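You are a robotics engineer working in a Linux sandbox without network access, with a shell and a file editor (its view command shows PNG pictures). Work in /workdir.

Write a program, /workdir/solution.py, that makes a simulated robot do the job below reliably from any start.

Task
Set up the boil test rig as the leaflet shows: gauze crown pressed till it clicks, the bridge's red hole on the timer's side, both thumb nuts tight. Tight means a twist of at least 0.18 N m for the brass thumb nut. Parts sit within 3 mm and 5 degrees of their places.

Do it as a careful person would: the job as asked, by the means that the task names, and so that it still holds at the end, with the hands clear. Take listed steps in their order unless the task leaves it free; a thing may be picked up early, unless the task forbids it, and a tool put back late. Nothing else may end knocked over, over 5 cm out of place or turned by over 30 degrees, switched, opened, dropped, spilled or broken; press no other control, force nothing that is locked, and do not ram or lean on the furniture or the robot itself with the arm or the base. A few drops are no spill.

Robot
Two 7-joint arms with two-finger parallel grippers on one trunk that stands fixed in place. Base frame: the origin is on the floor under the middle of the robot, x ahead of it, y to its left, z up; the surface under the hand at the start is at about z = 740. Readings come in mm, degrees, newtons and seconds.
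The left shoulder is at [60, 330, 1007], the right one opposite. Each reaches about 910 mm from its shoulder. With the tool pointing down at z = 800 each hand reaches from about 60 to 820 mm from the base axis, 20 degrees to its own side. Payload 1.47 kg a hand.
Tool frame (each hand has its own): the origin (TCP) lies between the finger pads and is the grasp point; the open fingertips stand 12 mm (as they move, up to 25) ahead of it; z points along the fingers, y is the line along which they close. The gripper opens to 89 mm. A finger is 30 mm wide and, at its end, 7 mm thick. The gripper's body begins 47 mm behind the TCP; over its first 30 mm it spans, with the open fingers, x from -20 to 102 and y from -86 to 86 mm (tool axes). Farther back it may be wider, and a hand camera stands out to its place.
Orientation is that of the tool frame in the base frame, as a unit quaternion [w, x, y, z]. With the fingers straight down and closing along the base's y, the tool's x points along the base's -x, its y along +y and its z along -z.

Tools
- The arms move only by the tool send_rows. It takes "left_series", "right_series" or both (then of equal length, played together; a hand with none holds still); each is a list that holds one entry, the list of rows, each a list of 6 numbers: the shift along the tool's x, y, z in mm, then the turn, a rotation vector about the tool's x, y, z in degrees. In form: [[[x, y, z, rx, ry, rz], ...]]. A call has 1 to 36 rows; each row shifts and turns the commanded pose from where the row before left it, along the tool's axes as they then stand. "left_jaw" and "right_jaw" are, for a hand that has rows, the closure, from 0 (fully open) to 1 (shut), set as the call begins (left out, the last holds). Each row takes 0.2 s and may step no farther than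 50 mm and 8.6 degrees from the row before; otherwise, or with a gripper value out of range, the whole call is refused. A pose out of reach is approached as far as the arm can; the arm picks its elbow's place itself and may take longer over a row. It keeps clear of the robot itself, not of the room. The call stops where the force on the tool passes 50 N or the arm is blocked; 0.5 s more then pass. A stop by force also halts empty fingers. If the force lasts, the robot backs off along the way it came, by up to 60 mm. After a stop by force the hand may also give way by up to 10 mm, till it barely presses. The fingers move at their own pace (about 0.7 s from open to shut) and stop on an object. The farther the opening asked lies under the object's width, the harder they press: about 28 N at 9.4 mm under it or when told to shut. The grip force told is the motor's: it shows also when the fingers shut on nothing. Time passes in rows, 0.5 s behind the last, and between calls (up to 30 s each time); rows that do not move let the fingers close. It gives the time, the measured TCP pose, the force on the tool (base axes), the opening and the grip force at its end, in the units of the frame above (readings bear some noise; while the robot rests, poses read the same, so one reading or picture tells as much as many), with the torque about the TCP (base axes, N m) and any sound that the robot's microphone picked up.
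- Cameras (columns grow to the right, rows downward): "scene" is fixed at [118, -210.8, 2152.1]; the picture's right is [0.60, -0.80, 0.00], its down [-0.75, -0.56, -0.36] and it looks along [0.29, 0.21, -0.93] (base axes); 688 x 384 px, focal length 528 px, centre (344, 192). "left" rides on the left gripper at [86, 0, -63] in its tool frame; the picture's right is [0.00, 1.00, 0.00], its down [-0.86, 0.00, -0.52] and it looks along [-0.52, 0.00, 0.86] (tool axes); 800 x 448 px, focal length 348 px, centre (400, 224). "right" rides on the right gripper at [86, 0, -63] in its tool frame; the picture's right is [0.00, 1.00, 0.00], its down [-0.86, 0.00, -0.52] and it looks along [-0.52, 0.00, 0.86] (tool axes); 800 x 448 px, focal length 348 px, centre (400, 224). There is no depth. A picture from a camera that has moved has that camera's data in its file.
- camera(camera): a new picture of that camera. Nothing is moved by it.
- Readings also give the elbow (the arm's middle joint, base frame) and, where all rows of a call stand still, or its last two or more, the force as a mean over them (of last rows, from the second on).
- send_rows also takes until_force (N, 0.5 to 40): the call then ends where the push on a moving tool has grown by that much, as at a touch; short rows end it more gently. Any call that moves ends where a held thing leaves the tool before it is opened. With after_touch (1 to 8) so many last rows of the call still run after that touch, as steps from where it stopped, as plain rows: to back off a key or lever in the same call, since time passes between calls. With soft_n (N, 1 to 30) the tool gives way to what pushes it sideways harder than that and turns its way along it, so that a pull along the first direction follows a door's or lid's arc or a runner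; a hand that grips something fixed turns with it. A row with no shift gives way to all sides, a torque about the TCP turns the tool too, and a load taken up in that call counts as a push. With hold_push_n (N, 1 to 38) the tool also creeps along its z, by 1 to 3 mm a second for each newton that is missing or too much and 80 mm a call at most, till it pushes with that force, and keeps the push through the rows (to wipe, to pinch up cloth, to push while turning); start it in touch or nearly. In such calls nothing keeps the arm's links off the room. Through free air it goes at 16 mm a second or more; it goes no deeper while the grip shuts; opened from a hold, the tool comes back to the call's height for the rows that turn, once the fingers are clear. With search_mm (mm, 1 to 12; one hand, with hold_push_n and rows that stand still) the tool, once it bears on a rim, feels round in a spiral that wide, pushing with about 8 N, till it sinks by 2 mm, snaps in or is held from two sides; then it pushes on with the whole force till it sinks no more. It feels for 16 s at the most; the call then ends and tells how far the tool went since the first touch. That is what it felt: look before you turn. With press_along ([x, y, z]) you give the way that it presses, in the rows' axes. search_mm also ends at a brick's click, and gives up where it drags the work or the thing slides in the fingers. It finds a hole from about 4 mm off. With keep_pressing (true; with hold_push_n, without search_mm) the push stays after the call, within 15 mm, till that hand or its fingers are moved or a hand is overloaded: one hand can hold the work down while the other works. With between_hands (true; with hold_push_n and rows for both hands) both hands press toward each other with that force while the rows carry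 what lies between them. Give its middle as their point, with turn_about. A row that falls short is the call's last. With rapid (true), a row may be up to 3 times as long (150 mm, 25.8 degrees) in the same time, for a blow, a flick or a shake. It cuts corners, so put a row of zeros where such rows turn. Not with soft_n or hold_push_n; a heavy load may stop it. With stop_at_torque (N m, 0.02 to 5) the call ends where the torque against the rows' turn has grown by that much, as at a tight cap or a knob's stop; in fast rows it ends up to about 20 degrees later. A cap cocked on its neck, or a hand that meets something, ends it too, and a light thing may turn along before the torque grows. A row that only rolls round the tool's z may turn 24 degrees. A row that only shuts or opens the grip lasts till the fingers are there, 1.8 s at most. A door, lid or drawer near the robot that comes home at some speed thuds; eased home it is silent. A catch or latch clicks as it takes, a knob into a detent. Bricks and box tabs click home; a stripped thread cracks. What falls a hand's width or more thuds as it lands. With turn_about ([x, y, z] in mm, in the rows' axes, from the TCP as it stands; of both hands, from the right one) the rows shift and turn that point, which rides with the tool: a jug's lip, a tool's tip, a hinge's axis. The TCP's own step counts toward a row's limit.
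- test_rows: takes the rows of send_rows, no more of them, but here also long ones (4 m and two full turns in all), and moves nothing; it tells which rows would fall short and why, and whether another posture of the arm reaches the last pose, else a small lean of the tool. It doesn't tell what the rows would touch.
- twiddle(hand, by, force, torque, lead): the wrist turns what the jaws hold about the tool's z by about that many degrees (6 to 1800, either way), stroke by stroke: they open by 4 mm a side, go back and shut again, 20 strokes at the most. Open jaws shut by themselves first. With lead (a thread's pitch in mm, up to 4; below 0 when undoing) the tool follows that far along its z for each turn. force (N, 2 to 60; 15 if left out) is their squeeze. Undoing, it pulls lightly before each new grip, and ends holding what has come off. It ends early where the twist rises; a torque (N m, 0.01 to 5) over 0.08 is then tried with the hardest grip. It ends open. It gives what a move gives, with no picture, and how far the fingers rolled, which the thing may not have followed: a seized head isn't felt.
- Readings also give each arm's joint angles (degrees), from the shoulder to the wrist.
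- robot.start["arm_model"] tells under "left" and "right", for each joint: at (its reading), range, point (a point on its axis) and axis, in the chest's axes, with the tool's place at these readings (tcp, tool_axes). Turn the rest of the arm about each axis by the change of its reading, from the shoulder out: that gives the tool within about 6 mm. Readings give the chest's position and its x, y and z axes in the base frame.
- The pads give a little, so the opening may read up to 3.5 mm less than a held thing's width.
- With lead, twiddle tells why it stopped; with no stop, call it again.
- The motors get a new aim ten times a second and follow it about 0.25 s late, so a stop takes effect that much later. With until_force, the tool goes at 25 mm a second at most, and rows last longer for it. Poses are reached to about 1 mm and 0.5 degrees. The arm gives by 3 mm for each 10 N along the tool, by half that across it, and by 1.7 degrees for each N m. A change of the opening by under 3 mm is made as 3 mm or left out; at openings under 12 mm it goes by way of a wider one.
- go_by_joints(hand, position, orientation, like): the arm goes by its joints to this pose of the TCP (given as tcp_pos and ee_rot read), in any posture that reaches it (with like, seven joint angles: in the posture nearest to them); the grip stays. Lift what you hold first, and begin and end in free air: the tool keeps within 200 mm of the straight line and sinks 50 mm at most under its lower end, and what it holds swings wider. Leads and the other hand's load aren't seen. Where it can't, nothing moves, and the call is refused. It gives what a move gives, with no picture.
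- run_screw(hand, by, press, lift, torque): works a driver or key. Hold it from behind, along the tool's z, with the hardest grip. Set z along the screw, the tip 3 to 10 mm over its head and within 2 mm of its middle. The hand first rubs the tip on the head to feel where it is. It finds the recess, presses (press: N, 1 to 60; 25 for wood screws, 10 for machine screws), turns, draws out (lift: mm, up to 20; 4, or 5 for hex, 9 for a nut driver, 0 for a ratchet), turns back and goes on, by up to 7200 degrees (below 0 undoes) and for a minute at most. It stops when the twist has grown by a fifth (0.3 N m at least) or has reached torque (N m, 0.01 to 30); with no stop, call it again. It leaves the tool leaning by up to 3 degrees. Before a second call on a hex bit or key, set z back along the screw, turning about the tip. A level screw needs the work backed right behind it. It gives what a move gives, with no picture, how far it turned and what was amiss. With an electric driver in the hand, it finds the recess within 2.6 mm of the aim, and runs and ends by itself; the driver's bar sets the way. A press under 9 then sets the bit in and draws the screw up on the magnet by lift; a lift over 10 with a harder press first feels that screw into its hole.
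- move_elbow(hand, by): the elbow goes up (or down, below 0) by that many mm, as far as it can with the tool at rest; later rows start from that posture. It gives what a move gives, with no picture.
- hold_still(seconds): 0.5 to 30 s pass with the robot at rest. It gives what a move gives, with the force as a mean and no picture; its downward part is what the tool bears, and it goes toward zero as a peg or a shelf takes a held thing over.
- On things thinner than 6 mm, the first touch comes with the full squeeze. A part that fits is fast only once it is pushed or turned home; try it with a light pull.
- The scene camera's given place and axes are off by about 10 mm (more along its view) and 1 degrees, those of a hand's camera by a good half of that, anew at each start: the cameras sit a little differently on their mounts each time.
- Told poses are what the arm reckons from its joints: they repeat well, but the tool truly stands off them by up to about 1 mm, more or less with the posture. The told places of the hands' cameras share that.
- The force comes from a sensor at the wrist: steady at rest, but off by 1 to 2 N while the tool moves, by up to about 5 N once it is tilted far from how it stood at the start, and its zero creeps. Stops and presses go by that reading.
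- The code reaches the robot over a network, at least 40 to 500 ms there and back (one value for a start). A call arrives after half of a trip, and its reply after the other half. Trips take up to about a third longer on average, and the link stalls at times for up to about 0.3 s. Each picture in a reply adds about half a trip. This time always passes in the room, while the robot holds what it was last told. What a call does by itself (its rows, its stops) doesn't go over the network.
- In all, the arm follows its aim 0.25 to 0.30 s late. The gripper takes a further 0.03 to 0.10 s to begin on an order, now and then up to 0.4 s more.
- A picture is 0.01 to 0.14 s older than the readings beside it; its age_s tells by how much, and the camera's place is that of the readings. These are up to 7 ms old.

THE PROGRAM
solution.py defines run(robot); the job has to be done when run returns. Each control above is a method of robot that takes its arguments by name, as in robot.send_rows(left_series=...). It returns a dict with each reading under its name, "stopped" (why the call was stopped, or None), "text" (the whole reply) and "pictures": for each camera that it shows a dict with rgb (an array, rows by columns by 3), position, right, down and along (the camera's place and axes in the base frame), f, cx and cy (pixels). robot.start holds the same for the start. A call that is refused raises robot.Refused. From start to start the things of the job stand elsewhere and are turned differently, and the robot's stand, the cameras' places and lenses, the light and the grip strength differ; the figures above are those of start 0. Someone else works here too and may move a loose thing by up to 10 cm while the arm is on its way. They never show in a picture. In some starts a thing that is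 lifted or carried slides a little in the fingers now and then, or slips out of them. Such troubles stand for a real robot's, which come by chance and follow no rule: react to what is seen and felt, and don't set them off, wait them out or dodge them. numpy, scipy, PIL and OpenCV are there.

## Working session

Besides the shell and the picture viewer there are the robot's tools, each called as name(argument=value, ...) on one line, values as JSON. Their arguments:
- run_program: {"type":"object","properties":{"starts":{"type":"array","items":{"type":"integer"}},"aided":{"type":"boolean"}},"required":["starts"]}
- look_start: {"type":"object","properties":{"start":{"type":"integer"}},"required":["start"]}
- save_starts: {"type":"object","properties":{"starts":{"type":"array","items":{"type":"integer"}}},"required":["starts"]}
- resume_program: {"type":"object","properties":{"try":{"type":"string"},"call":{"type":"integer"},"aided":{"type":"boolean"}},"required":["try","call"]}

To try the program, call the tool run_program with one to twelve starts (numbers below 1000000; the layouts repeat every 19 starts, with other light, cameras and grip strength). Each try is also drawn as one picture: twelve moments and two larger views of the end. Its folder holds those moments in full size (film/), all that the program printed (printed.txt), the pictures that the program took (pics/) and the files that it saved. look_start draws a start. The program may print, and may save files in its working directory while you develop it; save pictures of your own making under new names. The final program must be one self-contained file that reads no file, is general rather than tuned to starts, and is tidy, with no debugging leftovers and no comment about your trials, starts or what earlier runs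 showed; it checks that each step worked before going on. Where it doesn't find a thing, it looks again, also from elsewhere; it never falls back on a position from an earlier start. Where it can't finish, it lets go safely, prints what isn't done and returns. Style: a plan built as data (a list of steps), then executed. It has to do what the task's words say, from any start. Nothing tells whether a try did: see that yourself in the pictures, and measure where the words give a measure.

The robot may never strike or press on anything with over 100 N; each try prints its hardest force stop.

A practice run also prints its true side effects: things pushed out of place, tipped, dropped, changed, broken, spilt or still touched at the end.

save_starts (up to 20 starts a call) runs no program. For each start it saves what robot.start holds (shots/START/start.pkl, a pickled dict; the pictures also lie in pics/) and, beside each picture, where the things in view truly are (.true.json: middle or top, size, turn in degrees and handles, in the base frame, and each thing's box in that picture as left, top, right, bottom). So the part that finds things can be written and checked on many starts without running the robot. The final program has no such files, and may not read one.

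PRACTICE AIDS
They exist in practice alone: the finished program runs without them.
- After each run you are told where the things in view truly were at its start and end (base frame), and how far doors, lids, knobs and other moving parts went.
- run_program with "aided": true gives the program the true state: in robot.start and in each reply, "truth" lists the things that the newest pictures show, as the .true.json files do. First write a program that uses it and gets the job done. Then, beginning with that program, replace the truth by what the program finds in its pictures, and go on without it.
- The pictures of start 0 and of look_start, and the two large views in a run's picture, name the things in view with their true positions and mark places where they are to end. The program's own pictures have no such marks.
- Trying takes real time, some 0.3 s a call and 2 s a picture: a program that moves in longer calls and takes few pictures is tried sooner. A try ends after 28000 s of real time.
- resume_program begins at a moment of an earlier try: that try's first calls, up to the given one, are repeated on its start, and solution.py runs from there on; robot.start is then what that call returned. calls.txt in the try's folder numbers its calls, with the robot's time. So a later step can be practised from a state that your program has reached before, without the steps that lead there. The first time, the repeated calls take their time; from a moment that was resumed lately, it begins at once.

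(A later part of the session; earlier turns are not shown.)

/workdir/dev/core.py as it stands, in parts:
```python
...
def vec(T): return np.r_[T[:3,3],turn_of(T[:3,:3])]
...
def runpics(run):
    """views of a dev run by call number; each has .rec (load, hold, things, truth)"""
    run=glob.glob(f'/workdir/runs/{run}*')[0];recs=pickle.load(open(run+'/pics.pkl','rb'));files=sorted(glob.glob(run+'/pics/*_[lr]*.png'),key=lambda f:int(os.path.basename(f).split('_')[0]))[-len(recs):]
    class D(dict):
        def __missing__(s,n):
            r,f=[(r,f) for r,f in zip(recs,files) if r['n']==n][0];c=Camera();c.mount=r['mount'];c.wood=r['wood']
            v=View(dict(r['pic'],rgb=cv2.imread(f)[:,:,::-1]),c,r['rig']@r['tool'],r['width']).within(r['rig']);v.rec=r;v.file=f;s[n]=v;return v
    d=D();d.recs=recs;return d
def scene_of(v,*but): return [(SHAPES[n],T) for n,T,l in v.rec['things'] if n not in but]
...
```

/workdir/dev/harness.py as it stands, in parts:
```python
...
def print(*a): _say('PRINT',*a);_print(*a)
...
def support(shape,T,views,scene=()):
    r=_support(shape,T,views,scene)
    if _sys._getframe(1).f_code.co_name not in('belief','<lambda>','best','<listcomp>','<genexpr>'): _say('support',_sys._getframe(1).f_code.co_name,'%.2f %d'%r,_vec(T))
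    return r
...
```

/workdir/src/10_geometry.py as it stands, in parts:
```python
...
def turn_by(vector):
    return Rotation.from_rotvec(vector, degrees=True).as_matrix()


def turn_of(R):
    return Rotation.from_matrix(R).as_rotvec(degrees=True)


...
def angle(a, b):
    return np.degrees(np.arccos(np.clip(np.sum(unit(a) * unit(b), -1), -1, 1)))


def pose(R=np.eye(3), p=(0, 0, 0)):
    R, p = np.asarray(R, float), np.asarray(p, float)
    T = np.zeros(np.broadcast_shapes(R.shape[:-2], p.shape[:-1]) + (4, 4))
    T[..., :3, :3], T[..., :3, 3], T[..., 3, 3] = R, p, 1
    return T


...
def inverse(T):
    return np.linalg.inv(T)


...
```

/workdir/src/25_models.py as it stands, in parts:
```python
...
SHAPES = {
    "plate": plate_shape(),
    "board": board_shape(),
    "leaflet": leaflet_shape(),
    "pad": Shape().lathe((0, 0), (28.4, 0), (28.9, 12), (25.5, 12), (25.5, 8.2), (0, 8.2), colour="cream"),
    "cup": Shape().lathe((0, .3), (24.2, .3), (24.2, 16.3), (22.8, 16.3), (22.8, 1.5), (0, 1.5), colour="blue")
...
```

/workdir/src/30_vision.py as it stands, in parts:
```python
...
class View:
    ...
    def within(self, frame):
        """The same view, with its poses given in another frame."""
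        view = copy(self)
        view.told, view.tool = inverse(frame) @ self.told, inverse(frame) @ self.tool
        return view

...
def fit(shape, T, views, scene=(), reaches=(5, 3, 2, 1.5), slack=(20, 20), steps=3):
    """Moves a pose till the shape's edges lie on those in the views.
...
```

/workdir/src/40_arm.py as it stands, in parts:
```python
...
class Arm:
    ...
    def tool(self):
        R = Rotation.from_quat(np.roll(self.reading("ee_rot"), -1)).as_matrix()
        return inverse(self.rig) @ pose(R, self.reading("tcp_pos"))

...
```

```bash
cd /workdir; cat src/50_bench.py src/60_job.py src/90_run.py
```

```text
# ---------------------------------------------------------------- the bench: what lies where, and ways over it

LOOSE = ("bridge", "post", "post", "timer", "nut", "nut", "cup", "wick", "crown", "lid", "pad", "blue", "red",
         "pot", "stand", "screen", "screen")
AREA = ((-300, -470), (180, 470))
# For the left hand; the right one mirrors them. Lookouts: place in the base frame, yaw, pitch.
LOOKOUTS = (((400, 230, 1080), 20, -8), ((480, 80, 1080), 0, -8), ((480, 330, 1080), 0, 0))
PARKING = ((330, 450, 1050), 60, 0)
# Views of the board: point looked at, yaw, pitch.
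OVERVIEWS = (((-170, 330), 30, -20), ((20, 300), 30, -10), ((-10, 280), 100, -15), ((-180, 200), 180, -20),
             ((-20, 230), 265, -15))


@dataclass(eq=False)
class Thing:
    name: str
    pose: np.ndarray
    loose: bool = True

    @property
    def shape(self):
        return SHAPES[self.name]

    @property
    def middle(self):
        return middles_of(self.shape, self.pose)


def aimed(point, distance, R):
    """Tool poses from which the camera looks at a point."""
    return pose(R, point - R @ (LENS + distance * GAZE))


class Bench:
    """The robot's knowledge of the things, with the ways to look at them and to move among them."""

    def __init__(self, robot):
        self.arms = [Arm(robot, "right"), Arm(robot, "left")]
        self.things = []

    def scene(self, *but):
        return [(thing.shape, thing.pose) for thing in self.things if thing not in but]

    def obstacles(self, *but):
        points = np.vstack([np.zeros((0, 3))] + [carry(T, shape.skin) for shape, T in self.scene(*but)])
        points = points[points[:, 2] > ground(points) + .1]
        return thinned(points[np.argsort(-points[:, 2])], 3.5)

    def room(self, arm, tools, width):
        """How far the hand and its load keep from everything else at each tool pose."""
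        points = thinned(self.obstacles(arm.load), 8)
        gaps = np.minimum(*clearance(tools, gripper_boxes(width), points, 30.0))
        if arm.load:
            held = tools @ arm.hold
            hull = arm.load.shape.hull @ held[:, :3, :3].swapaxes(1, 2) + held[:, None, :3, 3]
            beside = cKDTree(points).query(hull, distance_upper_bound=30)[0]
            gaps = np.minimum(gaps, np.minimum(beside, hull[..., 2] - ground(hull)).min(1))
        return gaps

    def station(self, arm, place, yaw, pitch):
        return inverse(arm.rig) @ pose(facing(arm.side * yaw, pitch), np.multiply(place, (1, arm.side, 1)))

    def park(self, arm):
        goal = self.station(arm, *PARKING)
        if apart(arm.tool, goal)[0] > 10:
            self.swing_to(arm, goal)

    def travel(self, arm, goal, width=None):
        """Takes a hand to a pose, with the other one out of its way."""
        self.park(self.arms[arm is self.arms[0]])
        self.swing_to(arm, goal, width)

    def swing_to(self, arm, goal, width=None):
        """Up as far as needed, over by evenly turning joints, and down."""
        start, ways = arm.tool, []
        for height in np.arange(min(start[2, 3], goal[2, 3]), max(start[2, 3], goal[2, 3], 360), 20):
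            ends = np.array([shift(max(height - T[2, 3], 0) * Z) @ T for T in (start, goal)])
            joints = arm.solve(ends, 30)[0]
            ways.append((self.room(arm, arm.forward(np.linspace(*joints, 40))[0], max(arm.width, width or 0)).min(), joints))
            if ways[-1][0] > 20:
                break
        joints = max(ways, key=lambda way: way[0])[1]
        dense = arm.forward(np.linspace(*joints, 11))[0]
        rows = int(10 * (np.array([apart(*pair) for pair in zip(dense, dense[1:])]) / (42, 7)).max()) + 2
        over = arm.forward(np.linspace(*joints, rows))[0]
        path = line(start, over[0], 30) + [over[0]] if apart(start, over[0])[0] > 3 else []
        path += list(over[1:])
        path += [over[-1]] + line(over[-1], goal, 30) if apart(over[-1], goal)[0] > 3 else [goal]
        stopped = arm.send(path, width)
        if stopped or max(apart(arm.tool, goal)) > 6:
            raise Trouble(stopped or "the hand did not get there")

    def glance(self, arm, tool):
        """A view from a pose, or from as near to it as the arm reaches."""
        self.travel(arm, arm.nearest(tool), OPEN)
        return arm.view()

    def find_plate(self, arm):
        """Moves an arm's idea of the rig's frame to where its camera sees the plate."""
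        spots = spots_in((450, -250, 0), (850, 250, 1), 10) * (1, 1, 0) + PLATE_HEIGHT * Z
        poses = pose(spin(Z, np.arange(-24, 25, 6))[:, None], spots).reshape(-1, 4, 4)
        for lookout in LOOKOUTS:
            view = self.glance(arm, self.station(arm, *lookout))
            T, belief = Search("plate", [view]).best([inverse(arm.rig) @ poses], False)
            if belief > .25:
                return arm.reframe(pose(spin(Z, turn_of(T[:3, :3])[2]), T[:3, 3] * (1, 1, 0)), [view])
        raise Trouble("the base plate is not to be seen")

    def calibrate(self, arm):
        """Learns the camera's mount and the plate's pose from views all round it and one light touch."""
        plate, views = SHAPES["plate"], self.find_plate(arm)
        board = spots_in((*BOARD[0], BOARD_Z - 1), (*BOARD[1], BOARD_Z + 1))
        board = board[views[0].sees(board, ()) & (ground(board) == BOARD_Z)]
        arm.camera.wood = np.median(sample(views[0].rgb, views[0].project(board)[0]), 0)
        views += [self.glance(arm, pose(facing(arm.side * yaw), 190 * Z)) for yaw in (0, 85, 170, 255)]
        sightings = [Search("plate", [view]).near(np.eye(4), False)[0] for view in views]
        views = arm.reframe(calibrate(views, sightings), views)
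        views += [self.glance(arm, pose(facing(arm.side * yaw), 85 * Z)) for yaw in (255, 170, 85, 0)]
        over = arm.nearest(pose(DOWN, 45 * Z))
        arm.move(over, width=0)
        if not arm.move(shift(-35 * Z) @ over, 3, until_force=3):
            raise Trouble("the plate is not where it was seen")
        height = carry(arm.tool, [(x, 0, finger_reach(0)) for x in (-11, 11)])[:, 2].min()
        arm.move(shift(45 * Z) @ over)
        for reaches, face in (((8, 5, 3, 2), height), ((3, 2, 1.5), 0)):
            sightings = [fit(plate, np.eye(4), [view], (), reaches, (4, .6)) for view in views]
            views = arm.reframe(calibrate(views, sightings, face), views)
        if support(plate, np.eye(4), views)[0] < .3:
            raise Trouble("the camera does not show the plate clearly")
        return views[:5]

    def overview(self, arm):
        return [self.glance(arm, aimed((x, arm.side * y, BOARD_Z), 350, facing(arm.side * yaw, pitch)))
                for (x, y), yaw, pitch in OVERVIEWS]

    def survey(self):
        """Finds the rig, the leaflet and all the parts."""
        high, views = [], []
        for arm in self.arms:
            arm.fold(self.station(arm, *LOOKOUTS[0]))
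        for arm in self.arms:
            high += self.calibrate(arm)
            views += self.overview(arm)
        self.things = [Thing("plate", np.eye(4), False), Thing("board", np.eye(4), False)]
        feet = spots_in((100, -120, BENCH_Z - 1), (260, 120, BENCH_Z + 1))
        cards = pose(spin(Z, np.arange(-30, 31, 2))[:, None] @ spin(Y, 30), feet).reshape(-1, 4, 4)
        self.things.append(Thing("leaflet", Search("leaflet", high, self.scene()).best([cards], False)[0], False))
        for name in LOOSE:
            tilts = RESTS[name][0] if name in ("blue", "red", "screen") else (0,)
            self.things.append(Thing(name, Search(name, views, self.scene()).best(guesses(name, spots_in(*AREA), tilts))[0]))

    def look_round(self, arm, thing, count):
        """Views of a thing from close by and from different sides, where little hides it."""
        R = facing(*np.array(list(product(range(0, 360, 20), (-20, -5, 12, 28)))).T)
        tools = np.vstack([aimed(thing.middle, distance + thing.shape.radius, R) for distance in (150, 200, 260)])
        costs = arm.strain(tools) + np.repeat((0, .4, 1), len(R))
        tools, costs = tools[np.isfinite(costs)], costs[np.isfinite(costs)]
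        costs += np.where(self.room(arm, tools, OPEN) > 22, 0, np.inf)
        eyes, points = tools[:, :3, :3] @ LENS + tools[:, :3, 3], carry(thing.pose, thing.shape.hull[:24])
        near = [(shape, inverse(T)) for shape, T in self.scene(thing)
                if np.linalg.norm(middles_of(shape, T) - thing.middle) < shape.radius + 120]
        for k in np.flatnonzero(np.isfinite(costs)):
            costs[k] += 4 * np.any([shape.hides(carry(back, points), carry(back, eyes[k])) for shape, back in near], 0).mean()
        views = []
        while len(views) < count and np.isfinite(costs).any():
            k = np.argmin(costs + angle(tools[:, :3, 0], arm.tool[:3, 0]) / 200)
            views.append(self.glance(arm, tools[k]))
            costs += 4 * np.exp(-(angle(eyes - thing.middle, eyes[k] - thing.middle) / 30) ** 2)
        if not views:
            raise Trouble(f"no hand can look at the {thing.name}")
        return views

    def arm_for(self, thing):
        return self.arms[int(thing.middle[1] + self.arms[0].rig[1, 3] > 0)]

    def examine(self, arm, thing):
        """Takes a close look at a loose thing; looks for it around and then all over if it is gone."""
        for reach in (20, 20, 20):
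            views = self.look_round(arm, thing, 3)
            search, middle = Search(thing.name, views, self.scene(thing)), thing.middle
            spots = spots_in(middle[:2] - reach, middle[:2] + reach, 5)
            found = [search.near(thing.pose), search.best(guesses(thing.name, spots, RESTS[thing.name][0]), gap=5)]
            thing.pose, belief = max(found, key=lambda pair: pair[1])
            return belief


# ---------------------------------------------------------------- the job

@dataclass(frozen=True)
class Step:
    text: str
    part: str
    seat: tuple          # x, y, z and yaw of the part in the rig's frame
    host: str            # the thing that takes it
    entry: float         # how far above its seat the part meets that thing
    drop: float = 0.0    # how far above its seat it may be let go
    finish: str = ""

    @property
    def pose(self):
        return pose(spin(Z, self.seat[3]), self.seat[:3])


PLAN = [
    Step("heat pad in the inner ring", "pad", (0, 0, 0, 0), "plate", 3.4),
    Step("burner cup on the pad", "cup", (0, 0, 8, 0), "pad", 4),
    Step("wick in the cup", "wick", (0, 0, 9.5, 0), "cup", 15, drop=3),
    Step("gauze crown clicked onto the cup", "crown", (0, 0, 19.5, 0), "cup", 11, finish="press"),
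    Step("mesh stand round the burner", "stand", (0, 0, 0, 0), "plate", 36),
    Step("pot on the stand", "pot", (0, 0, 57.2, 0), "stand", 6),
    Step("lid on the pot", "lid", (0, 0, 109.6, 0), "pot", 6),
    Step("far windscreen in the groove", "screen", (0, 0, 0, 0), "plate", 6.2, drop=2),
    Step("near windscreen in the groove", "screen", (0, 0, 0, 180), "plate", 6.2, drop=2),
    Step("left post in its socket", "post", (0, SOCKET_Y, 0, 0), "plate", 28),
    Step("right post in its socket", "post", (0, -SOCKET_Y, 0, 0), "plate", 28),
    Step("bridge on the posts, red hole on the timer's side", "bridge", (0, 0, 140, 0), "post", 18),
    Step("left thumb nut tight", "nut", (0, SOCKET_Y, 150, 0), "post", 8, finish="screw"),
    Step("right thumb nut tight", "nut", (0, -SOCKET_Y, 150, 0), "post", 8, finish="screw"),
    Step("blue thermometer in the blue hole", "blue", (0, 0, 72, 0), "bridge", 78, drop=8),
    Step("red thermometer in the red hole", "red", (0, RED_Y, 50, 0), "bridge", 100, drop=8),
    Step("timer in its frame", "timer", (*FRAME_AT, 0, 0), "plate", 5, drop=2),
]
PICK_SPREAD, PUT_SPREAD, HOVER = 13.0, 9.0, 22.0
SQUEEZE = {"wick": 5.5}    # how far under its width a soft thing is gripped


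@dataclass
class Move:
    """One carry: a hand takes a thing at one tool pose and lets it go at another."""
    cost: float
    arm: Arm
    thing: Thing
    width: float
    take: np.ndarray
    leave: np.ndarray


def rise_of(thing):
    """How far a thing has to go straight up before it is free."""
    return 60.0 if thing.name in ("post", "blue", "red") and thing.pose[2, 2] > .9 else 30.0


class Job(Bench):
    def options(self, thing, step):
        """For each hand, the costs and tool poses of a thing's grips where it lies and in its seat."""
        grips, obstacles = GRIPS[thing.name], self.obstacles(thing)
        return [(arm, *handling(arm, thing.name, thing.pose, grips, obstacles, rise_of(thing), PICK_SPREAD),
                 *handling(arm, thing.name, shift(step.drop * Z) @ step.pose, grips, obstacles, step.entry + HOVER, PUT_SPREAD))
                for arm in self.arms]

    def direct(self, thing, step):
        grips, moves = GRIPS[thing.name], []
        for arm, here, takes, there, leaves in self.options(thing, step):
            k = np.argmin(here + there + grips.costs)
            moves.append(Move((here + there + grips.costs)[k], arm, thing, grips.widths[k], takes[k], leaves[k]))
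        return min(moves, key=lambda move: move.cost)

    def take(self, move):
        """Grips a thing and lifts it clear."""
        arm, thing, scene = move.arm, move.thing, self.scene(move.thing)
        self.travel(arm, move.take @ shift(-40 * Z), min(move.width + PICK_SPREAD, OPEN))
        views = [arm.view()]
        seen = fit(thing.shape, thing.pose, views, scene, slack=(1, 1))
        if support(thing.shape, seen, views, scene)[0] < .2:
            raise Trouble(f"the {thing.name} is no longer where it was")
        arm.move(move.take, 10, until_force=6)
        if apart(arm.tool, move.take)[0] > 2.5:
            arm.move(move.take @ shift(-40 * Z))
            raise Trouble(f"the fingers met something on the way to the {thing.name}")
        planned, found = inverse(move.take) @ thing.pose, inverse(arm.tool) @ thing.pose
        arm.grip(move.width - SQUEEZE.get(thing.name, 10))
        arm.load, arm.hold = thing, shift((found - planned)[:3, 3] * (1, 0, 1)) @ planned
        if arm.reading("grasp_force") < 1 or not move.width - 6 < arm.width < move.width + 4:
            raise Trouble(f"the fingers did not close on the {thing.name} as planned")
        if arm.move(shift(rise_of(thing) * Z) @ arm.tool, 10):
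            raise Trouble(f"the {thing.name} did not come up")
        self.inspect(arm)

    def inspect(self, arm):
        """Measures how the load sits in the hand."""
        view = arm.view()
        shape, views = arm.load.shape, [view.within(arm.tool)]
        arm.hold = fit(shape, arm.hold, views, (), (8, 5, 3, 2, 1.5), (2, 1, .3, .5, 2, .5))
        if support(shape, arm.hold, views)[0] < .15:
            raise Trouble(f"the {arm.load.name} is not in the hand")
        return view

    def aim(self, arm, seat):
        """The tool pose that puts the load in a seat, turned as little as its likenesses allow."""
        held = arm.tool @ arm.hold
        if RESTS[arm.load.name][1]:
            seat = min(seat @ turns_of(arm.load.name), key=lambda T: apart(T, held)[1])
        else:
            seat = pose(turn_onto(held[:3, 2], seat[:3, 2]) @ held[:3, :3], seat[:3, 3])
        return seat @ inverse(arm.hold)

    def seat_of(self, step, view, arm):
        """A step's seat, from where its host shows in a view."""
        host = min((t for t in self.things if t.name == step.host), key=lambda t: apart(t.pose, step.pose)[0])
        scene = self.scene(host, arm.load) + [(arm.load.shape, arm.tool @ arm.hold)]
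        seen = fit(host.shape, host.pose, [view], scene, (3, 2, 1.5), (.3, .3, .02, .01, .01, .02))
        offset = seen[:3, 3] - (0, 0, 0)
        return shift(offset * (1, 1, 0) * (step.host != "post")) @ step.pose

    def put(self, move, step):
        arm, thing = move.arm, move.thing
        self.travel(arm, shift((step.entry + HOVER) * Z) @ move.leave)
        view = self.inspect(arm)
        tool = self.aim(arm, self.seat_of(step, view, arm))
        arm.move(shift((step.entry + 5) * Z) @ tool, 10)
        arm.move(shift(-2.5 * Z) @ tool, 3, until_force=3)
        if arm.tool[2, 3] - tool[2, 3] > step.drop + 1.5 and step.finish != "screw":
            arm.send([arm.tool] * 3, hold_push_n=10, search_mm=4, press_along=(-arm.tool[2, :3]).tolist())
        if step.finish == "press":
            arm.send([arm.tool] * 10, hold_push_n=25, press_along=(-arm.tool[2, :3]).tolist())
        if step.finish == "screw":
            for _ in range(2):
                arm.reply = arm.robot.twiddle(hand=arm.hand, by=1800, torque=.25, lead=1.25)
        thing.pose, thing.loose, arm.load = arm.tool @ arm.hold, False, None
        arm.grip(min(move.width + PUT_SPREAD, OPEN))
        arm.move(arm.tool @ shift(-40 * Z), 10)

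    def check(self, arm, thing, step):
        views = self.look_round(arm, thing, 2)
        thing.pose = fit(thing.shape, thing.pose, views, self.scene(thing), slack=(2, 2))
        return apart(thing.pose, step.pose)[0], angle(thing.pose[:3, 2], Z), support(thing.shape, thing.pose, views, self.scene(thing))

    def do(self, step):
        thing = min((t for t in self.things if t.name == step.part and t.loose), key=lambda t: self.direct(t, step).cost)
        self.examine(self.arm_for(thing), thing)
        move = self.direct(thing, step)
        if not np.isfinite(move.cost):
            raise Trouble("no grip")
        self.take(move)
        self.put(move, step)
        self.check(move.arm, thing, step)


def run(robot):
    job = Job(robot)
    job.survey()
    for step in PLAN:
        job.do(step)
```

```bash
cd /workdir; cat dev/harness.py dev/core.py dev/build.sh dev/plan.py dev/lay.py dev/det.py
```

```text
# ================= dev harness
import pickle as _pk, time as _tm, traceback as _tb, sys as _sys, os as _os
np.set_printoptions(precision=2,suppress=True,linewidth=250)
_log=open('log.txt','w');_S=dict(n=0,depth=0,t0=_tm.time(),pics=[],job=None,t=0)
def _say(*a): _log.write('%4d %s'%(_S['n'],' '*_S['depth'])+' '.join(map(str,a))+'\n');_log.flush()
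_print=print
def print(*a): _say('PRINT',*a);_print(*a)
def _vec(T): return np.r_[T[:3,3],turn_of(T[:3,:3])]
def _fmt(v):
    if isinstance(v,np.ndarray): return str(_vec(v)) if v.shape==(4,4) else str(v) if v.size<9 else 'arr%s'%(v.shape,)
    if isinstance(v,(float,np.floating)): return '%.2f'%v
    if isinstance(v,(tuple,list)): return '('+' '.join(_fmt(x) for x in v[:8])+')'
    n=type(v).__name__
    if n=='Thing': return '<%s %s t%.0f>'%(v.name,v.middle.round(1),angle(v.pose[:3,2],Z))
    if n=='Arm': return v.hand
    if n=='Step': return repr(v.text[:14])
    if n=='Move':
        R=(inverse(v.thing.pose)@v.take)[:3,:3]
        return 'Move(%s %s c%.1f w%.0f p%.0f lean%.0f/%.0f)'%(v.arm.hand,v.thing.name,v.cost,v.width,np.degrees(np.arctan2(-R[2,0],-R[2,2])),angle(v.take[:3,2],-Z),angle(v.leave[:3,2],-Z))
    return n if n in('View','Job','Search','Shape') else str(v)
class _Proxy:
    def __init__(s,r): s.r=r;s.start=r.start;s.Refused=r.Refused
    def __getattr__(s,name):
        def call(**kw):
            _S['n']+=1
            try: r=getattr(s.r,name)(**kw)
            except s.r.Refused as e: _say('REFUSED',name,e);raise
            _S['t']=r.get('time',_S['t'])
            if name=='camera':
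                h=kw['camera'];a=[a for a in _S['job'].arms if a.hand==h][0];p=dict(r['pictures'][h]);p.pop('rgb')
                _S['pics'].append(dict(n=_S['n'],hand=h,pic=p,truth=r.get('truth'),tool=a.tool,width=a.width,rig=a.rig,mount=a.camera.mount,wood=a.camera.wood,load=a.load and a.load.name,hold=a.hold,things=[(t.name,t.pose,t.loose) for t in _S['job'].things]))
                return r
            h=kw.get('hand') or ('left' if 'left_series' in kw else 'right');a=[a for a in _S['job'].arms if a.hand==h][0]
            extra=[__import__('re').sub(r' \((left|right) hand\): the force on the tool changed by as much.*',' TOUCH',x)[:300] for x in r['text'].split('\n') if x and not x.startswith(('left_','right_','chest','time')) and 'joints allow a turn' not in x]
            opts={k:(np.round(v,2) if k!='hand' else v) for k,v in kw.items() if 'series' not in k and k not in('position','orientation','like','press_along')}
            if h+'_tcp_pos' in r and (opts.keys()-{h+'_jaw'} or extra or len(kw.get(h+'_series',[[]])[0])<2 or VERBOSE):
                _say('.',h[0],name.replace('send_rows',''),*['%s=%s'%kv for kv in opts.items()],'p',carry(inverse(a.rig),r[h+'_tcp_pos']).round(1),'F',r[h+'_contact_force'],'w',r[h+'_grip_width'],r[h+'_grasp_force'],*extra)
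            return r
        return call
def _trace(cls,name,before=False,post=None):
    f=getattr(cls,name,None)
    if f is None: return
    def g(*a,**k):
        args=' '.join(_fmt(x) for x in a[1:])
        if before: _say('>',name,args,'[%.0fs/%.0fs]'%(_S['t'],_tm.time()-_S['t0']))
        _S['depth']+=1
        try: r=f(*a,**k)
        finally: _S['depth']-=1
        if not before or r is not None or post: _say('<',name,'' if before else args,'->',_fmt(r),post(*a) if post else '')
        return r
    setattr(cls,name,g)
_support=support
def support(shape,T,views,scene=()):
    r=_support(shape,T,views,scene)
    if _sys._getframe(1).f_code.co_name not in('belief','<lambda>','best','<listcomp>','<genexpr>'): _say('support',_sys._getframe(1).f_code.co_name,'%.2f %d'%r,_vec(T))
    return r
VERBOSE=False;RESUME=None;STOP=None
for _n in 'do take put survey recover tighten press'.split(): _trace(Job,_n,True)
_trace(Job,'calibrate',True,lambda j,a:'%s %s'%(_vec(a.rig),_vec(a.camera.mount)))
_trace(Job,'examine',True,lambda j,a,t,*r:_fmt(t))
for _n in 'seat_of check choose'.split(): _trace(Job,_n)
def _checkpoint(job,k):
    _pk.dump(dict(k=k,n=_S['n'],things=[(t.name,t.pose,t.loose) for t in job.things],arms=[dict({f:getattr(a,f) for f in('rig','zero','pivots','axes','tip')},mount=a.camera.mount,wood=a.camera.wood,reply={x:y for x,y in a.reply.items() if x!='pictures'}) for a in job.arms]),open('ck%d.pkl'%k,'wb'))
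    _say('CHECKPOINT',k)
_init=Job.__init__
def _newinit(s,robot):
    _S['job']=s
    if RESUME and 'arm_model' not in robot.start: robot.start=dict(_pk.load(open('/workdir/shots/0/start.pkl','rb')),**robot.start)
    _init(s,robot)
Job.__init__=_newinit
_survey=Job.survey
def _newsurvey(job):
    if not RESUME:
        _survey(job);_say(*[_fmt(t) for t in job.things]);return
    c=_pk.load(open('/workdir/runs/'+RESUME,'rb'));_S['n']=c['n'];_S['k0']=c['k'];del PLAN[:c['k']]
    job.things=[Thing(*t) for t in c['things']]
    for a,d in zip(job.arms,c['arms']):
        a.camera.mount=d.pop('mount');a.camera.wood=d.pop('wood');a.__dict__.update(d)
Job.survey=_newsurvey
_do=Job.do;_ALL=list(PLAN)
def _newdo(job,step):
    k=_ALL.index(step);_checkpoint(job,k)
    if k==STOP: raise KeyboardInterrupt
    return _do(job,step)
Job.do=_newdo
_run=run
def run(robot):
    try: _run(_Proxy(robot))
    except KeyboardInterrupt: pass
    except BaseException: _say(_tb.format_exc());_print('EXC',_tb.format_exc()[-300:])
    _pk.dump(_S['pics'],open('pics.pkl','wb'));_print('calls',_S['n'],'sim %.0f real %.0f cpu %.0f'%(_S['t'],_tm.time()-_S['t0'],_tm.process_time()))
import glob,pickle,time,sys,os,json
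for _f in sorted(glob.glob('/workdir/src/*.py')): exec(compile(open(_f).read(),_f,'exec'))
np.set_printoptions(precision=2,suppress=True,linewidth=170)
def tool_of(state,h):
    q=state[h+'_ee_rot'];return pose(Rotation.from_quat([*q[1:],q[0]]).as_matrix(),state[h+'_tcp_pos'])
def load(path,cal=None):
    log=pickle.load(open(path,'rb'));cams={'left':Camera(),'right':Camera()}
    if cal is not None:
        for c,v in zip(cams.values(),cal): c.mount=pose(turn_by(v[3:]),v[:3])
    vs=[View(l['pic'],cams[l['hand']],tool_of(l['state'],l['hand']),l['state'][l['hand']+'_grip_width']) for l in log]
    for v,l in zip(vs,log): v.name=l['name'];v.hand=l['hand']
    return vs,cams,log
def vec(T): return np.r_[T[:3,3],turn_of(T[:3,:3])]
def overlay(view,things,box=None,sc=3,scene=(),pad=12,size=None,label=''):
    P=[]
    for shape,T in things:
        e=view.edges(shape,T,scene)
        if len(e):
            _,_,st,off=view.match(e,T,1.5);P.append(np.c_[view.project(carry(T,e[:,:3]))[0],st*np.exp(-(off/.9)**2)])
    P=np.vstack(P) if P else np.zeros((0,3))
    if box is None:
        uv=np.vstack([view.project(carry(T,s.skin))[0] for s,T in things]);c=(uv.min(0)+uv.max(0))/2;h=np.ptp(uv,axis=0).max()/2+pad
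        box=(*(c-h),*(c+h))
        if size: sc=size/(2*h)
    w,h=int(round((box[2]-box[0])*sc)),int(round((box[3]-box[1])*sc))
    im=cv2.warpAffine(view.rgb[:,:,::-1].copy(),np.array([[sc,0,-box[0]*sc],[0,sc,-box[1]*sc]],float),(w,h),flags=cv2.INTER_CUBIC)
    im=(255*(im/255.)**.75).astype('u1')
    for u,v,g in P: cv2.circle(im,(int(16*(u-box[0])*sc),int(16*(v-box[1])*sc)),12,(0,255,0) if g>.4 else (0,0,255),-1,cv2.LINE_AA,4)
    cv2.putText(im,label,(2,11),0,.4,(0,255,255),1)
    return im
def grid(ims,cols,out='/tmp/a.png'):
    h=max(i.shape[0] for i in ims);w=max(i.shape[1] for i in ims)
    ims=[np.pad(i,((0,h-i.shape[0]),(0,w-i.shape[1]),(0,0))) for i in ims]
    while len(ims)%cols: ims.append(ims[0]*0)
    cv2.imwrite(out,np.vstack([np.hstack(ims[i:i+cols]) for i in range(0,len(ims),cols)]))
NAMES={'cream heat pad':'pad','blue burner cup':'cup','black felt wick':'wick','tall mesh pot stand':'stand','tapered test pot':'pot','vented test pot lid':'lid','half windscreen':'screen','square post':'post','thermometer bridge':'bridge','blue dial thermometer':'blue','red dial thermometer':'red','yellow timer':'timer','gauze crown':'crown','brass thumb nut':'nut'}
def truths(log):
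    out={}
    for l in log:
        for t in l['truth'] or []: out[(NAMES.get(t['name'],t['name']),tuple(t['centre']))]=t
    return [(k[0],t) for k,t in sorted(out.items())]
def ortho(view,T,ra,rb,sc,step=10,gamma=.7,lines=True):
    """picture on the xy plane of T; columns = x, rows = y"""
    A,B=np.meshgrid(np.arange(ra[0],ra[1],1/sc),np.arange(rb[0],rb[1],1/sc))
    uv=view.project(carry(T,np.stack([A,B,0*A],-1)))[0].astype('f4')
    im=cv2.remap(np.ascontiguousarray(view.rgb[:,:,::-1]),uv,None,cv2.INTER_CUBIC)
    im=(255*(im/255.)**gamma).astype('u1')
    if not lines: return im
    ov=im.copy()
    for t in range(-(-ra[0]//step)*step,ra[1],step): cv2.line(ov,(int((t-ra[0])*sc),0),(int((t-ra[0])*sc),9999),(0,255,0),1)
    for t in range(-(-rb[0]//step)*step,rb[1],step): cv2.line(ov,(0,int((t-rb[0])*sc)),(9999,int((t-rb[0])*sc)),(0,255,0),1)
    im=cv2.addWeighted(im,.8,ov,.2,0);g2=step*(1 if step*sc>34 else 2)
    for t in range(-(-ra[0]//g2)*g2,ra[1],g2): cv2.putText(im,str(t),(int((t-ra[0])*sc)+1,10),0,.35,(0,255,255),1)
    for t in range(-(-rb[0]//g2)*g2,rb[1],g2): cv2.putText(im,str(t),(0,int((t-rb[0])*sc)-1),0,.35,(0,255,255),1)
    return im
def refine_dims(builder,p,groups,reaches=(2,1.5,1.5,1.2,1.2),sigma=1.,slack=(5,5)):
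    """groups: list of [T, views, scene]; joint fit of dims and poses"""
    keys=list(p);x=np.array([p[k] for k in keys],float);x0=x.copy();n=len(x)
    for reach in reaches:
        sh=builder(**dict(zip(keys,x)));alt=[]
        for i in range(n):
            for d in (.003,-.003):
                a=builder(**dict(zip(keys,x+d*np.eye(n)[i])))
                if a.edges.shape==sh.edges.shape and a.walls.shape==sh.walls.shape: alt.append((a,d));break
        Hs=np.eye(n)/sigma**2;gs=(x-x0)/sigma**2;back=[];sup=[]
        for g in groups:
            T,views,scene=g;H=np.zeros((n+6,n+6));b=np.zeros(n+6);H[n:,n:]=np.diag(1/np.repeat(slack,6//len(slack)).astype(float)**2)
            for v in views:
                eye=carry(inverse(T),v.pose[:3,3]);E=sh.outline(eye);m=v.sees(carry(T,E[:,:3]),[(sh,T),*scene])
                if not m.any():continue
                found,normal,st,off=v.match(E[m],T,reach);P=carry(T,E[m,:3]);err,sl,_=v.misfit(P,found,normal);sl=sl@v.pose[:3,:3].T
                J=[]
                for a,d in alt:
                    A=a.outline(eye);J.append((((A[m,:3]-E[m,:3])@T[:3,:3].T)*sl).sum(1)/d if A.shape==E.shape else 0*err)
                J=np.c_[np.array(J).T,sl,np.radians(np.cross(P-T[:3,3],sl))];w=st/(1+(err/(.5*reach))**2)**2
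                H+=J.T@(J*w[:,None]);b+=J.T@(w*err);sup.append(st*np.exp(-(off/.9)**2))
            Di=np.linalg.inv(H[n:,n:]);Hs+=H[:n,:n]-H[:n,n:]@Di@H[n:,:n];gs+=b[:n]-H[:n,n:]@Di@b[n:];back.append((Di,H[n:,:n],b[n:]))
        dx=-1.4*np.linalg.solve(Hs,gs);x+=dx
        for g,(Di,B,b) in zip(groups,back):
            s=-Di@(b+B@dx);g[0]=shift(s[:3])@swing(turn_by(s[3:]),g[0][:3,3])@g[0]
    print('support %.3f'%np.concatenate(sup).mean(),{k:round(float(v),2) for k,v in zip(keys,x)})
    return dict(zip(keys,x))
def rig_of(log):
    posts=[t['centre'] for l in log for t in l['truth'] or [] if t['name']=='square post'][:2]
    return shift([posts[0][0]+85,max(p[1] for p in posts)+255,762])
def percal(vs,C,names,height=762,hands=('left','right'),report=False):
    sh=SHAPES['plate'];out=[]
    for h in hands:
        pv=[v for v in vs if v.hand==h and v.name in names]
        for it in range(2):
            Ts=[max((fit(sh,shift(d)@C,[v],reaches=(3,2,1.5),slack=(2,.3)) for d in([0,0,0],[1.5,0,0],[-1.5,0,0],[0,1.5,0],[0,-1.5,0])[:5 if it==0 else 1]),key=lambda T:support(sh,T,[v])) for v in pv]
            sup=[support(sh,T,[v])[0] for v,T in zip(pv,Ts)]
            C1=calibrate(pv,Ts,height)
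            if it==0:C=C1
        if report: print(h,vec(C1),vec(pv[0].camera.mount),np.array(sup),np.array([support(sh,C1,[v])[0] for v in pv]))
        out.append(np.r_[vec(pv[0].camera.mount),vec(C1)])
    return np.array(out)

def rigload(path,cal):
    """views in the rig frame"""
    cal=np.load(cal);vs,cams,log=load(path,cal[:,:6])
    for v in vs:
        c=cal[int(v.hand=='right'),6:];B=inverse(pose(turn_by(c[3:]),c[:3]));v.told=B@v.told;v.tool=B@v.tool
    C=rig_of(log)[:3,3];tr=[(n,dict(t,centre=np.array(t['centre'])-C)) for n,t in truths(log)]
    return vs,tr
def survey(s): return rigload(f'survey/{s}.pkl',f'dev/rig_s{s}.npy')
def true_pose(n,t):
    """pose of an upright part from truth"""
    R=spin(Z,t['yaw']+90);m=bbox(n)
    return pose(R,t['centre']-R@m)
def best_fit(sh,Ts,views,scene=(),**kw): return max((fit(sh,T,views,scene,**kw) for T in Ts),key=lambda T:support(sh,T,views,scene)[0])
def set_wood(vs):
    g=np.stack(np.meshgrid(np.arange(-220,85,5),np.arange(-370,370,5),[-10]),-1).reshape(-1,3);g=g[(abs(g[:,1])>135)|(g[:,0]<-160)]
    for v in vs[:2]: v.camera.wood=np.median(sample(v.rgb,v.project(g[v.sees(g,())])[0]),0)

def bbox(n): return (SHAPES[n].skin.min(0)+SHAPES[n].skin.max(0))/2
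def runpics(run):
    """views of a dev run by call number; each has .rec (load, hold, things, truth)"""
    run=glob.glob(f'/workdir/runs/{run}*')[0];recs=pickle.load(open(run+'/pics.pkl','rb'));files=sorted(glob.glob(run+'/pics/*_[lr]*.png'),key=lambda f:int(os.path.basename(f).split('_')[0]))[-len(recs):]
    class D(dict):
        def __missing__(s,n):
            r,f=[(r,f) for r,f in zip(recs,files) if r['n']==n][0];c=Camera();c.mount=r['mount'];c.wood=r['wood']
            v=View(dict(r['pic'],rgb=cv2.imread(f)[:,:,::-1]),c,r['rig']@r['tool'],r['width']).within(r['rig']);v.rec=r;v.file=f;s[n]=v;return v
    d=D();d.recs=recs;return d
def scene_of(v,*but): return [(SHAPES[n],T) for n,T,l in v.rec['things'] if n not in but]
def thing_of(v,name,near=None): return min((T for n,T,l in v.rec['things'] if n==name),key=lambda T:0 if near is None else np.linalg.norm(T[:3,3]-near))
def full(v,things,scene=(),sc=1,label=''): return overlay(v,things,(0,0,800,448),sc,scene,label=label)
#!/bin/bash
# dev build: src + harness + extra python lines given as arguments
cd /workdir; cat src/*.py dev/harness.py > solution.py; for l in "$@"; do echo "$l" >> solution.py; done; python3 -m py_compile solution.py && rm -rf __pycache__
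exec(open('dev/core.py').read())
def job_of(s):
    class Rb: start=pickle.load(open(f'shots/{s}/start.pkl','rb'))
    j=Job(Rb);C=rig_of(pickle.load(open(f'survey/{s}.pkl','rb')))
    for a in j.arms: a.rig=C
    j.things=[Thing("plate", np.eye(4), False), Thing("board", np.eye(4), False)]+[Thing(n,T,n!='leaflet') for n,T,b in pickle.load(open(f'dev/det/det{s}.pkl','rb'))]
    return j
def pitch_of(T,tool):
    R=(inverse(T)@tool)[:3,:3];return np.degrees(np.arctan2(-R[2,0],-R[2,2]))
if __name__=='__main__':
  for s in eval(sys.argv[1]):
    j=job_of(s);out=[];t=time.time()
    for step in PLAN:
        c=[x for x in j.things if x.name==step.part and x.loose]
        m=min((j.direct(x,step) for x in c),key=lambda m:m.cost)
        if np.isfinite(m.cost): out.append('%s:%s%.0f/p%d'%(step.part[:3],m.arm.hand[0],m.cost,round(pitch_of(m.thing.pose,m.take))))
        else: out.append('%s:NONE%s'%(step.part[:3],[(int(np.isfinite(o[1]).sum()),int(np.isfinite(o[3]).sum())) for o in j.options(m.thing,step)]))
        m.thing.pose=step.pose;m.thing.loose=False
    print(s,'%ds'%(time.time()-t),*out,flush=True)
exec(open('dev/core.py').read())
for s in range(19):
    log=pickle.load(open(f'survey/{s}.pkl','rb'));C=rig_of(log)[:3,3]
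    print(s,C[:2],' '.join('%s(%d,%d,t%d)'%(n[:4],*(np.array(t['centre'])-C)[:2],t['tilt']) for n,t in truths(log) if n!='post'))
exec(open('dev/core.py').read())
spots=spots_in((-290,-470),(180,470))
names=sys.argv[2:] or 'leaflet bridge post post timer nut nut cup wick crown lid pad blue red pot stand screen screen'.split()
for s in eval(sys.argv[1]):
    vs,tr=survey(s);set_wood(vs);V=[v for v in vs if v.name=='board'];out=[];scene=[(SHAPES[k],np.eye(4)) for k in('board','plate')];txt=[];t=time.time()
    for n in names:
        sh=SHAPES[n];tilts=RESTS[n][0][:4 if n in('blue','red','screen') else 1]
        if n=='leaflet': T,b=Search(n,[v for v in vs if v.name!='board'],scene).best([pose(spin(Z,np.arange(-30,31,2))[:,None]@spin(Y,30),np.c_[spots_in((100,-120),(260,120)),np.full(600,-22)]).reshape(-1,4,4)],False)
        else: T,b=Search(n,V,scene).best(guesses(n,spots,tilts))
        out.append((n,T,b));scene.append((sh,T));T_=[x for m,x in tr if m==n]
        if n=='leaflet': txt.append(f'leaflet {b:.2f} ');continue
        c=carry(T,bbox(n));d=[np.linalg.norm(c-x['centre']) for x in T_];k=np.argmin(d);tl=angle(T[:3,2],Z);ok=d[k]<(4.5 if n in('screen','pot') else 3) and abs(tl-T_[k]['tilt'])<4.5
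        if ok and n in('pot','timer','bridge','screen','stand','post') and T_[k]['tilt']<3: ok=abs((np.degrees(np.arctan2(T[1,0],T[0,0]))-90-T_[k]['yaw']+RESTS[n][1]/2)%RESTS[n][1]-RESTS[n][1]/2)<5
        txt.append('%s %.2f'%(n[:3],b)+('' if ok else '[d%.1f t%d/%d @%d,%d]'%(d[k],tl,T_[k]['tilt'],c[0],c[1])).replace('@','' if n!='nut' or d[k]<40 else '~'))
    print(s,'%ds'%(time.time()-t),*txt,flush=True)
    pickle.dump(out,open(f'dev/det/det{s}.pkl','wb'))
```

```bash
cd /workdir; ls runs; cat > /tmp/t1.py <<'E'
exec(open('dev/core.py').read())
D=runpics('010');E=runpics('011')
for h in ('right','left'):
    R=[(d,r) for d in (D,E) for r in d.recs if r['hand']==h]
    out=[]
    for d,r in R:
        p=r['pic'];told=pose(Rotation.from_matrix(np.c_[p['right'],p['down'],p['along']]).as_matrix(),p['position']);tool=r['rig']@r['tool']
        rel=inverse(tool)@told
        out.append(np.r_[r['n'],tool[:3,3],np.degrees(np.arctan2(-tool[1,0],-tool[0,0])),angle(tool[:3,2],-Z),rel[:3,3],turn_of(rel[:3,:3])])
    out=np.array(out);m=np.median(out[:,6:],0);print(h,m)
    out[:,6:]-=m
    for o in out[:26]: print('%3d  %4.0f %4.0f %4.0f yaw %4.0f lean %2.0f  |'%tuple(o[:6]),o[6:])
E
OMP_NUM_THREADS=1 python3 /tmp/t1.py
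```

```text
002_start0
003_start0
004_start2
005_start2
006_start1
006_start10
006_start5
007_start0
007_start11
007_start12
007_start13
007_start14
007_start2
007_start3
007_start4
007_start6
007_start7
007_start8
007_start9
008_start15
008_start16
008_start17
008_start18
009_start13
009_start8
009_start9
010_start7
011_start7
right [ 87.96   0.65 -62.4  -24.42 -24.4   87.55]
  5   400 -229 1080 yaw  -20 lean  8  | [-1.47 -1.47 -0.1   0.02  0.02  0.02]
  7   610  -50  950 yaw   -0 lean  0  | [-1.48 -1.7  -0.17 -0.03  0.23  0.02]
  9   611  -50  953 yaw  -85 lean  0  | [-1.6   0.49  0.    0.1   0.04  0.11]
 11   611  -50  952 yaw -170 lean  0  | [ 0.62  0.82 -0.01  0.03 -0.1  -0.03]
 13   611  -50  952 yaw  105 lean  0  | [ 0.73 -1.55 -0.09 -0.06 -0.01 -0.09]
 15   616  -51  842 yaw  105 lean  0  | [ 0.68 -1.31 -0.08 -0.11 -0.05  0.  ]
 17   616  -50  844 yaw -170 lean  0  | [ 0.38  0.55  0.22 -0.07 -0.06  0.03]
 19   616  -51  843 yaw  -85 lean  0  | [-1.09  0.12  0.15 -0.   -0.07 -0.04]
 21   616  -51  843 yaw    0 lean  0  | [-1.2  -1.55  0.05 -0.01  0.13  0.11]
 26   439 -376 1007 yaw  -30 lean 20  | [-2.02 -0.81 -0.35  0.24  0.08  0.02]
 28   591 -324 1001 yaw  -30 lean 10  | [-1.77 -1.15  0.08  0.06  0.14  0.02]
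 30   611 -300 1006 yaw -100 lean 15  | [-1.42  0.58 -0.15  0.07  0.09 -0.  ]
 32   445 -252 1006 yaw -180 lean 20  | [ 0.67  0.51  0.27 -0.02 -0.11 -0.01]
 34   599 -311 1005 yaw   95 lean 15  | [ 0.58 -1.41  0.13 -0.   -0.05 -0.06]
 75   449  237  821 yaw -155 lean  0  | [ 0.45  1.   -0.02  0.17 -0.02 -0.02]
 79   449  236  811 yaw -155 lean  0  | [-0.01  0.77  0.22  0.05 -0.17 -0.1 ]
 81   616  -51  814 yaw  -90 lean  0  | [-1.26  0.55 -0.39  0.1  -0.03 -0.04]
 87   616  -53  859 yaw  -80 lean  5  | [-1.7   0.15 -0.11  0.15  0.07 -0.02]
 89   641  -50  856 yaw  180 lean 12  | [ 0.53  0.46 -0.04  0.05 -0.02 -0.08]
182   419 -165  863 yaw -100 lean 28  | [-1.34  0.29  0.77  0.15 -0.04 -0.11]
184   472 -209  865 yaw -160 lean 28  | [ 0.44  0.34 -0.03 -0.07  0.02 -0.1 ]
186   430 -264  878 yaw  120 lean 12  | [ 0.98 -0.85 -0.24 -0.09 -0.03 -0.  ]
188   416 -230  850 yaw -172 lean  8  | [ 0.51  0.49 -0.28  0.08  0.05 -0.  ]
192   413 -231  841 yaw -173 lean  8  | [ 0.53  0.46 -0.22  0.07  0.08 -0.05]
194   617  -50  906 yaw -180 lean  8  | [ 0.66  0.55 -0.3  -0.01 -0.06  0.02]
200   625  -51  952 yaw -180 lean  5  | [ 0.39  0.3   0.2   0.01 -0.09  0.03]
left [ 86.22   0.16 -63.63 -24.4  -24.42  87.54]
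 37   399  229 1080 yaw   20 lean  8  | [ 0.07 -0.74  0.11 -0.13  0.05 -0.01]
 39   609  -44  951 yaw   -0 lean  0  | [-0.67 -0.67 -0.42  0.    0.08 -0.03]
 41   609  -44  954 yaw   85 lean  0  | [ 0.3  -0.78  0.2  -0.08  0.02  0.05]
 43   609  -45  952 yaw  170 lean  0  | [ 0.45  0.17 -0.13  0.04 -0.12  0.  ]
 45   609  -45  952 yaw -105 lean  0  | [-0.41  0.51  0.08  0.15 -0.01  0.06]
 47   614  -49  848 yaw -105 lean  1  | [-0.06  0.47 -0.16 -0.02  0.01  0.  ]
 49   616  -48  847 yaw  170 lean  0  | [ 0.45  0.69 -0.17  0.01 -0.06  0.02]
 51   615  -49  849 yaw   85 lean  0  | [ 0.66 -0.44  0.07 -0.17 -0.04  0.04]
 53   615  -50  848 yaw   -0 lean  0  | [-0.54 -0.53  0.15  0.01  0.11 -0.  ]
 58   437  275 1007 yaw   30 lean 20  | [-0.06 -0.76 -0.34  0.01  0.12  0.06]
 60   590  225 1001 yaw   30 lean 10  | [-0.12 -0.61 -0.27 -0.06  0.07 -0.01]
 62   610  201 1005 yaw  100 lean 15  | [ 0.17 -0.91  0.16 -0.05 -0.04 -0.09]
 64   444  151 1006 yaw -180 lean 20  | [ 0.49  0.44  0.13  0.07 -0.04  0.05]
 66   598  210 1004 yaw  -95 lean 15  | [-0.46  0.16 -0.19  0.19  0.02 -0.01]
 68   441  214  846 yaw -100 lean 20  | [ 0.04  0.39 -0.2   0.01 -0.01 -0.01]
 70   533  269  860 yaw -160 lean 28  | [ 0.59  0.54  0.4   0.02 -0.04 -0.06]
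 72   438  190  834 yaw   80 lean 28  | [ 0.02 -0.79 -0.39 -0.05  0.07  0.11]
 92   616  313  846 yaw   60 lean  5  | [-0.   -0.52 -0.38  0.03 -0.03 -0.11]
 94   637  310  843 yaw -180 lean 12  | [ 0.36  0.04 -0.07 -0.04 -0.01 -0.03]
 96   623  356  834 yaw -100 lean 28  | [-0.47  0.17  0.33  0.02  0.07 -0.03]
 98   614  307  820 yaw  175 lean  1  | [ 0.31  0.1  -0.12  0.   -0.03 -0.11]
102   614  309  812 yaw  176 lean  1  | [ 0.43  0.33 -0.13  0.   -0.06  0.04]
104   614  -49  823 yaw  165 lean  0  | [ 0.55 -0.11 -0.14 -0.01 -0.    0.  ]
110   611  -48  864 yaw  160 lean  5  | [ 0.7  -0.15 -0.04 -0.04  0.03 -0.09]
112   638  -10  852 yaw -120 lean 28  | [-0.5   0.16  0.13  0.16  0.05  0.02]
114   513  361  835 yaw -120 lean 28  | [-0.42  0.19 -0.    0.07 -0.04 -0.02]
```

```bash
cd /workdir; cat > /tmp/t2.py <<'E'
exec(open('dev/core.py').read())
D=runpics('010');E=runpics('011');P=SHAPES['plate']
for h in ('right','left'):
    R=[(d,r) for d in (D,E) for r in d.recs if r['hand']==h and r['n']>5 and r['n']!=37]
    rig=R[-1][1]['rig'];mount=R[-1][1]['mount']
    vs=[];Ts=[]
    for d,r in R:
        v=d[r['n']];w=v.within(inverse(r['rig'])).within(rig);w.camera.mount=mount
        if np.linalg.norm(w.tool[:2,3])>60 or r['n']>260: continue
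        sc=scene_of(v,'plate')+([(SHAPES[r['load']],w.tool@r['hold'])] if r['load'] else [])
        T=fit(P,np.eye(4),[w],sc,(3,2,1.5,1.5),(2,.5));s=support(P,T,[w],sc)
        if s[0]>.4 and s[1]>250: vs.append(w);Ts.append(T);w.n=r['n']
    print(h,len(vs))
    true=[inverse(T)@v.pose for v,T in zip(vs,Ts)]   # camera in plate frame
    for name,A in (('cam',[v.told for v in vs]),('tool',[v.tool for v in vs])):
        M0=inverse(A[0])@true[0]
        def res(x):
            B=pose(turn_by(x[3:6]),x[:3]);M=M0@pose(turn_by(x[9:]),x[6:9])
            out=[]
            for a,t in zip(A,true):
                Ee=B@a@M@inverse(t);out.append(np.r_[Ee[:3,3],turn_of(Ee[:3,:3])*1.5])
            return np.r_[np.ravel(out),x[2]*.1]
        r=least_squares(res,np.zeros(12));e=r.fun[:-1].reshape(-1,6)/[1,1,1,1.5,1.5,1.5]
        print(name,'rms',e.std(0),'B',r.x[:6],'M',vec(M0@pose(turn_by(r.x[9:]),r.x[6:9])))
        if name=='tool' or 1:
            for v,x in zip(vs,e): print('   ',v.n,x,round(v.tool[2,3]))
E
OMP_NUM_THREADS=1 python3 /tmp/t2.py | grep -v '^    ' 
```

```text
right 16
cam rms [0.12 0.13 0.23 0.09 0.1  0.04] B [-0.03  0.04  0.23 -0.   -0.02 -0.11] M [-2.48  8.61 -2.66  0.29  0.52  0.23]
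tool rms [0.14 0.16 0.28 0.08 0.1  0.07] B [ 0.76 -0.74  0.32  0.05  0.05 -0.27] M [ 81.53  -2.65 -69.05 -24.65 -23.67  87.51]
left 21
cam rms [0.14 0.16 0.24 0.11 0.12 0.08] B [ 0.03  0.07 -0.49 -0.18 -0.02  0.17] M [ 0.9  -0.69 -3.65 -0.38 -0.07 -0.1 ]
tool rms [0.19 0.17 0.27 0.13 0.12 0.09] B [ 0.31 -0.16 -0.03 -0.13  0.01  0.16] M [ 88.71   1.06 -65.96 -24.6  -24.8   87.39]
```

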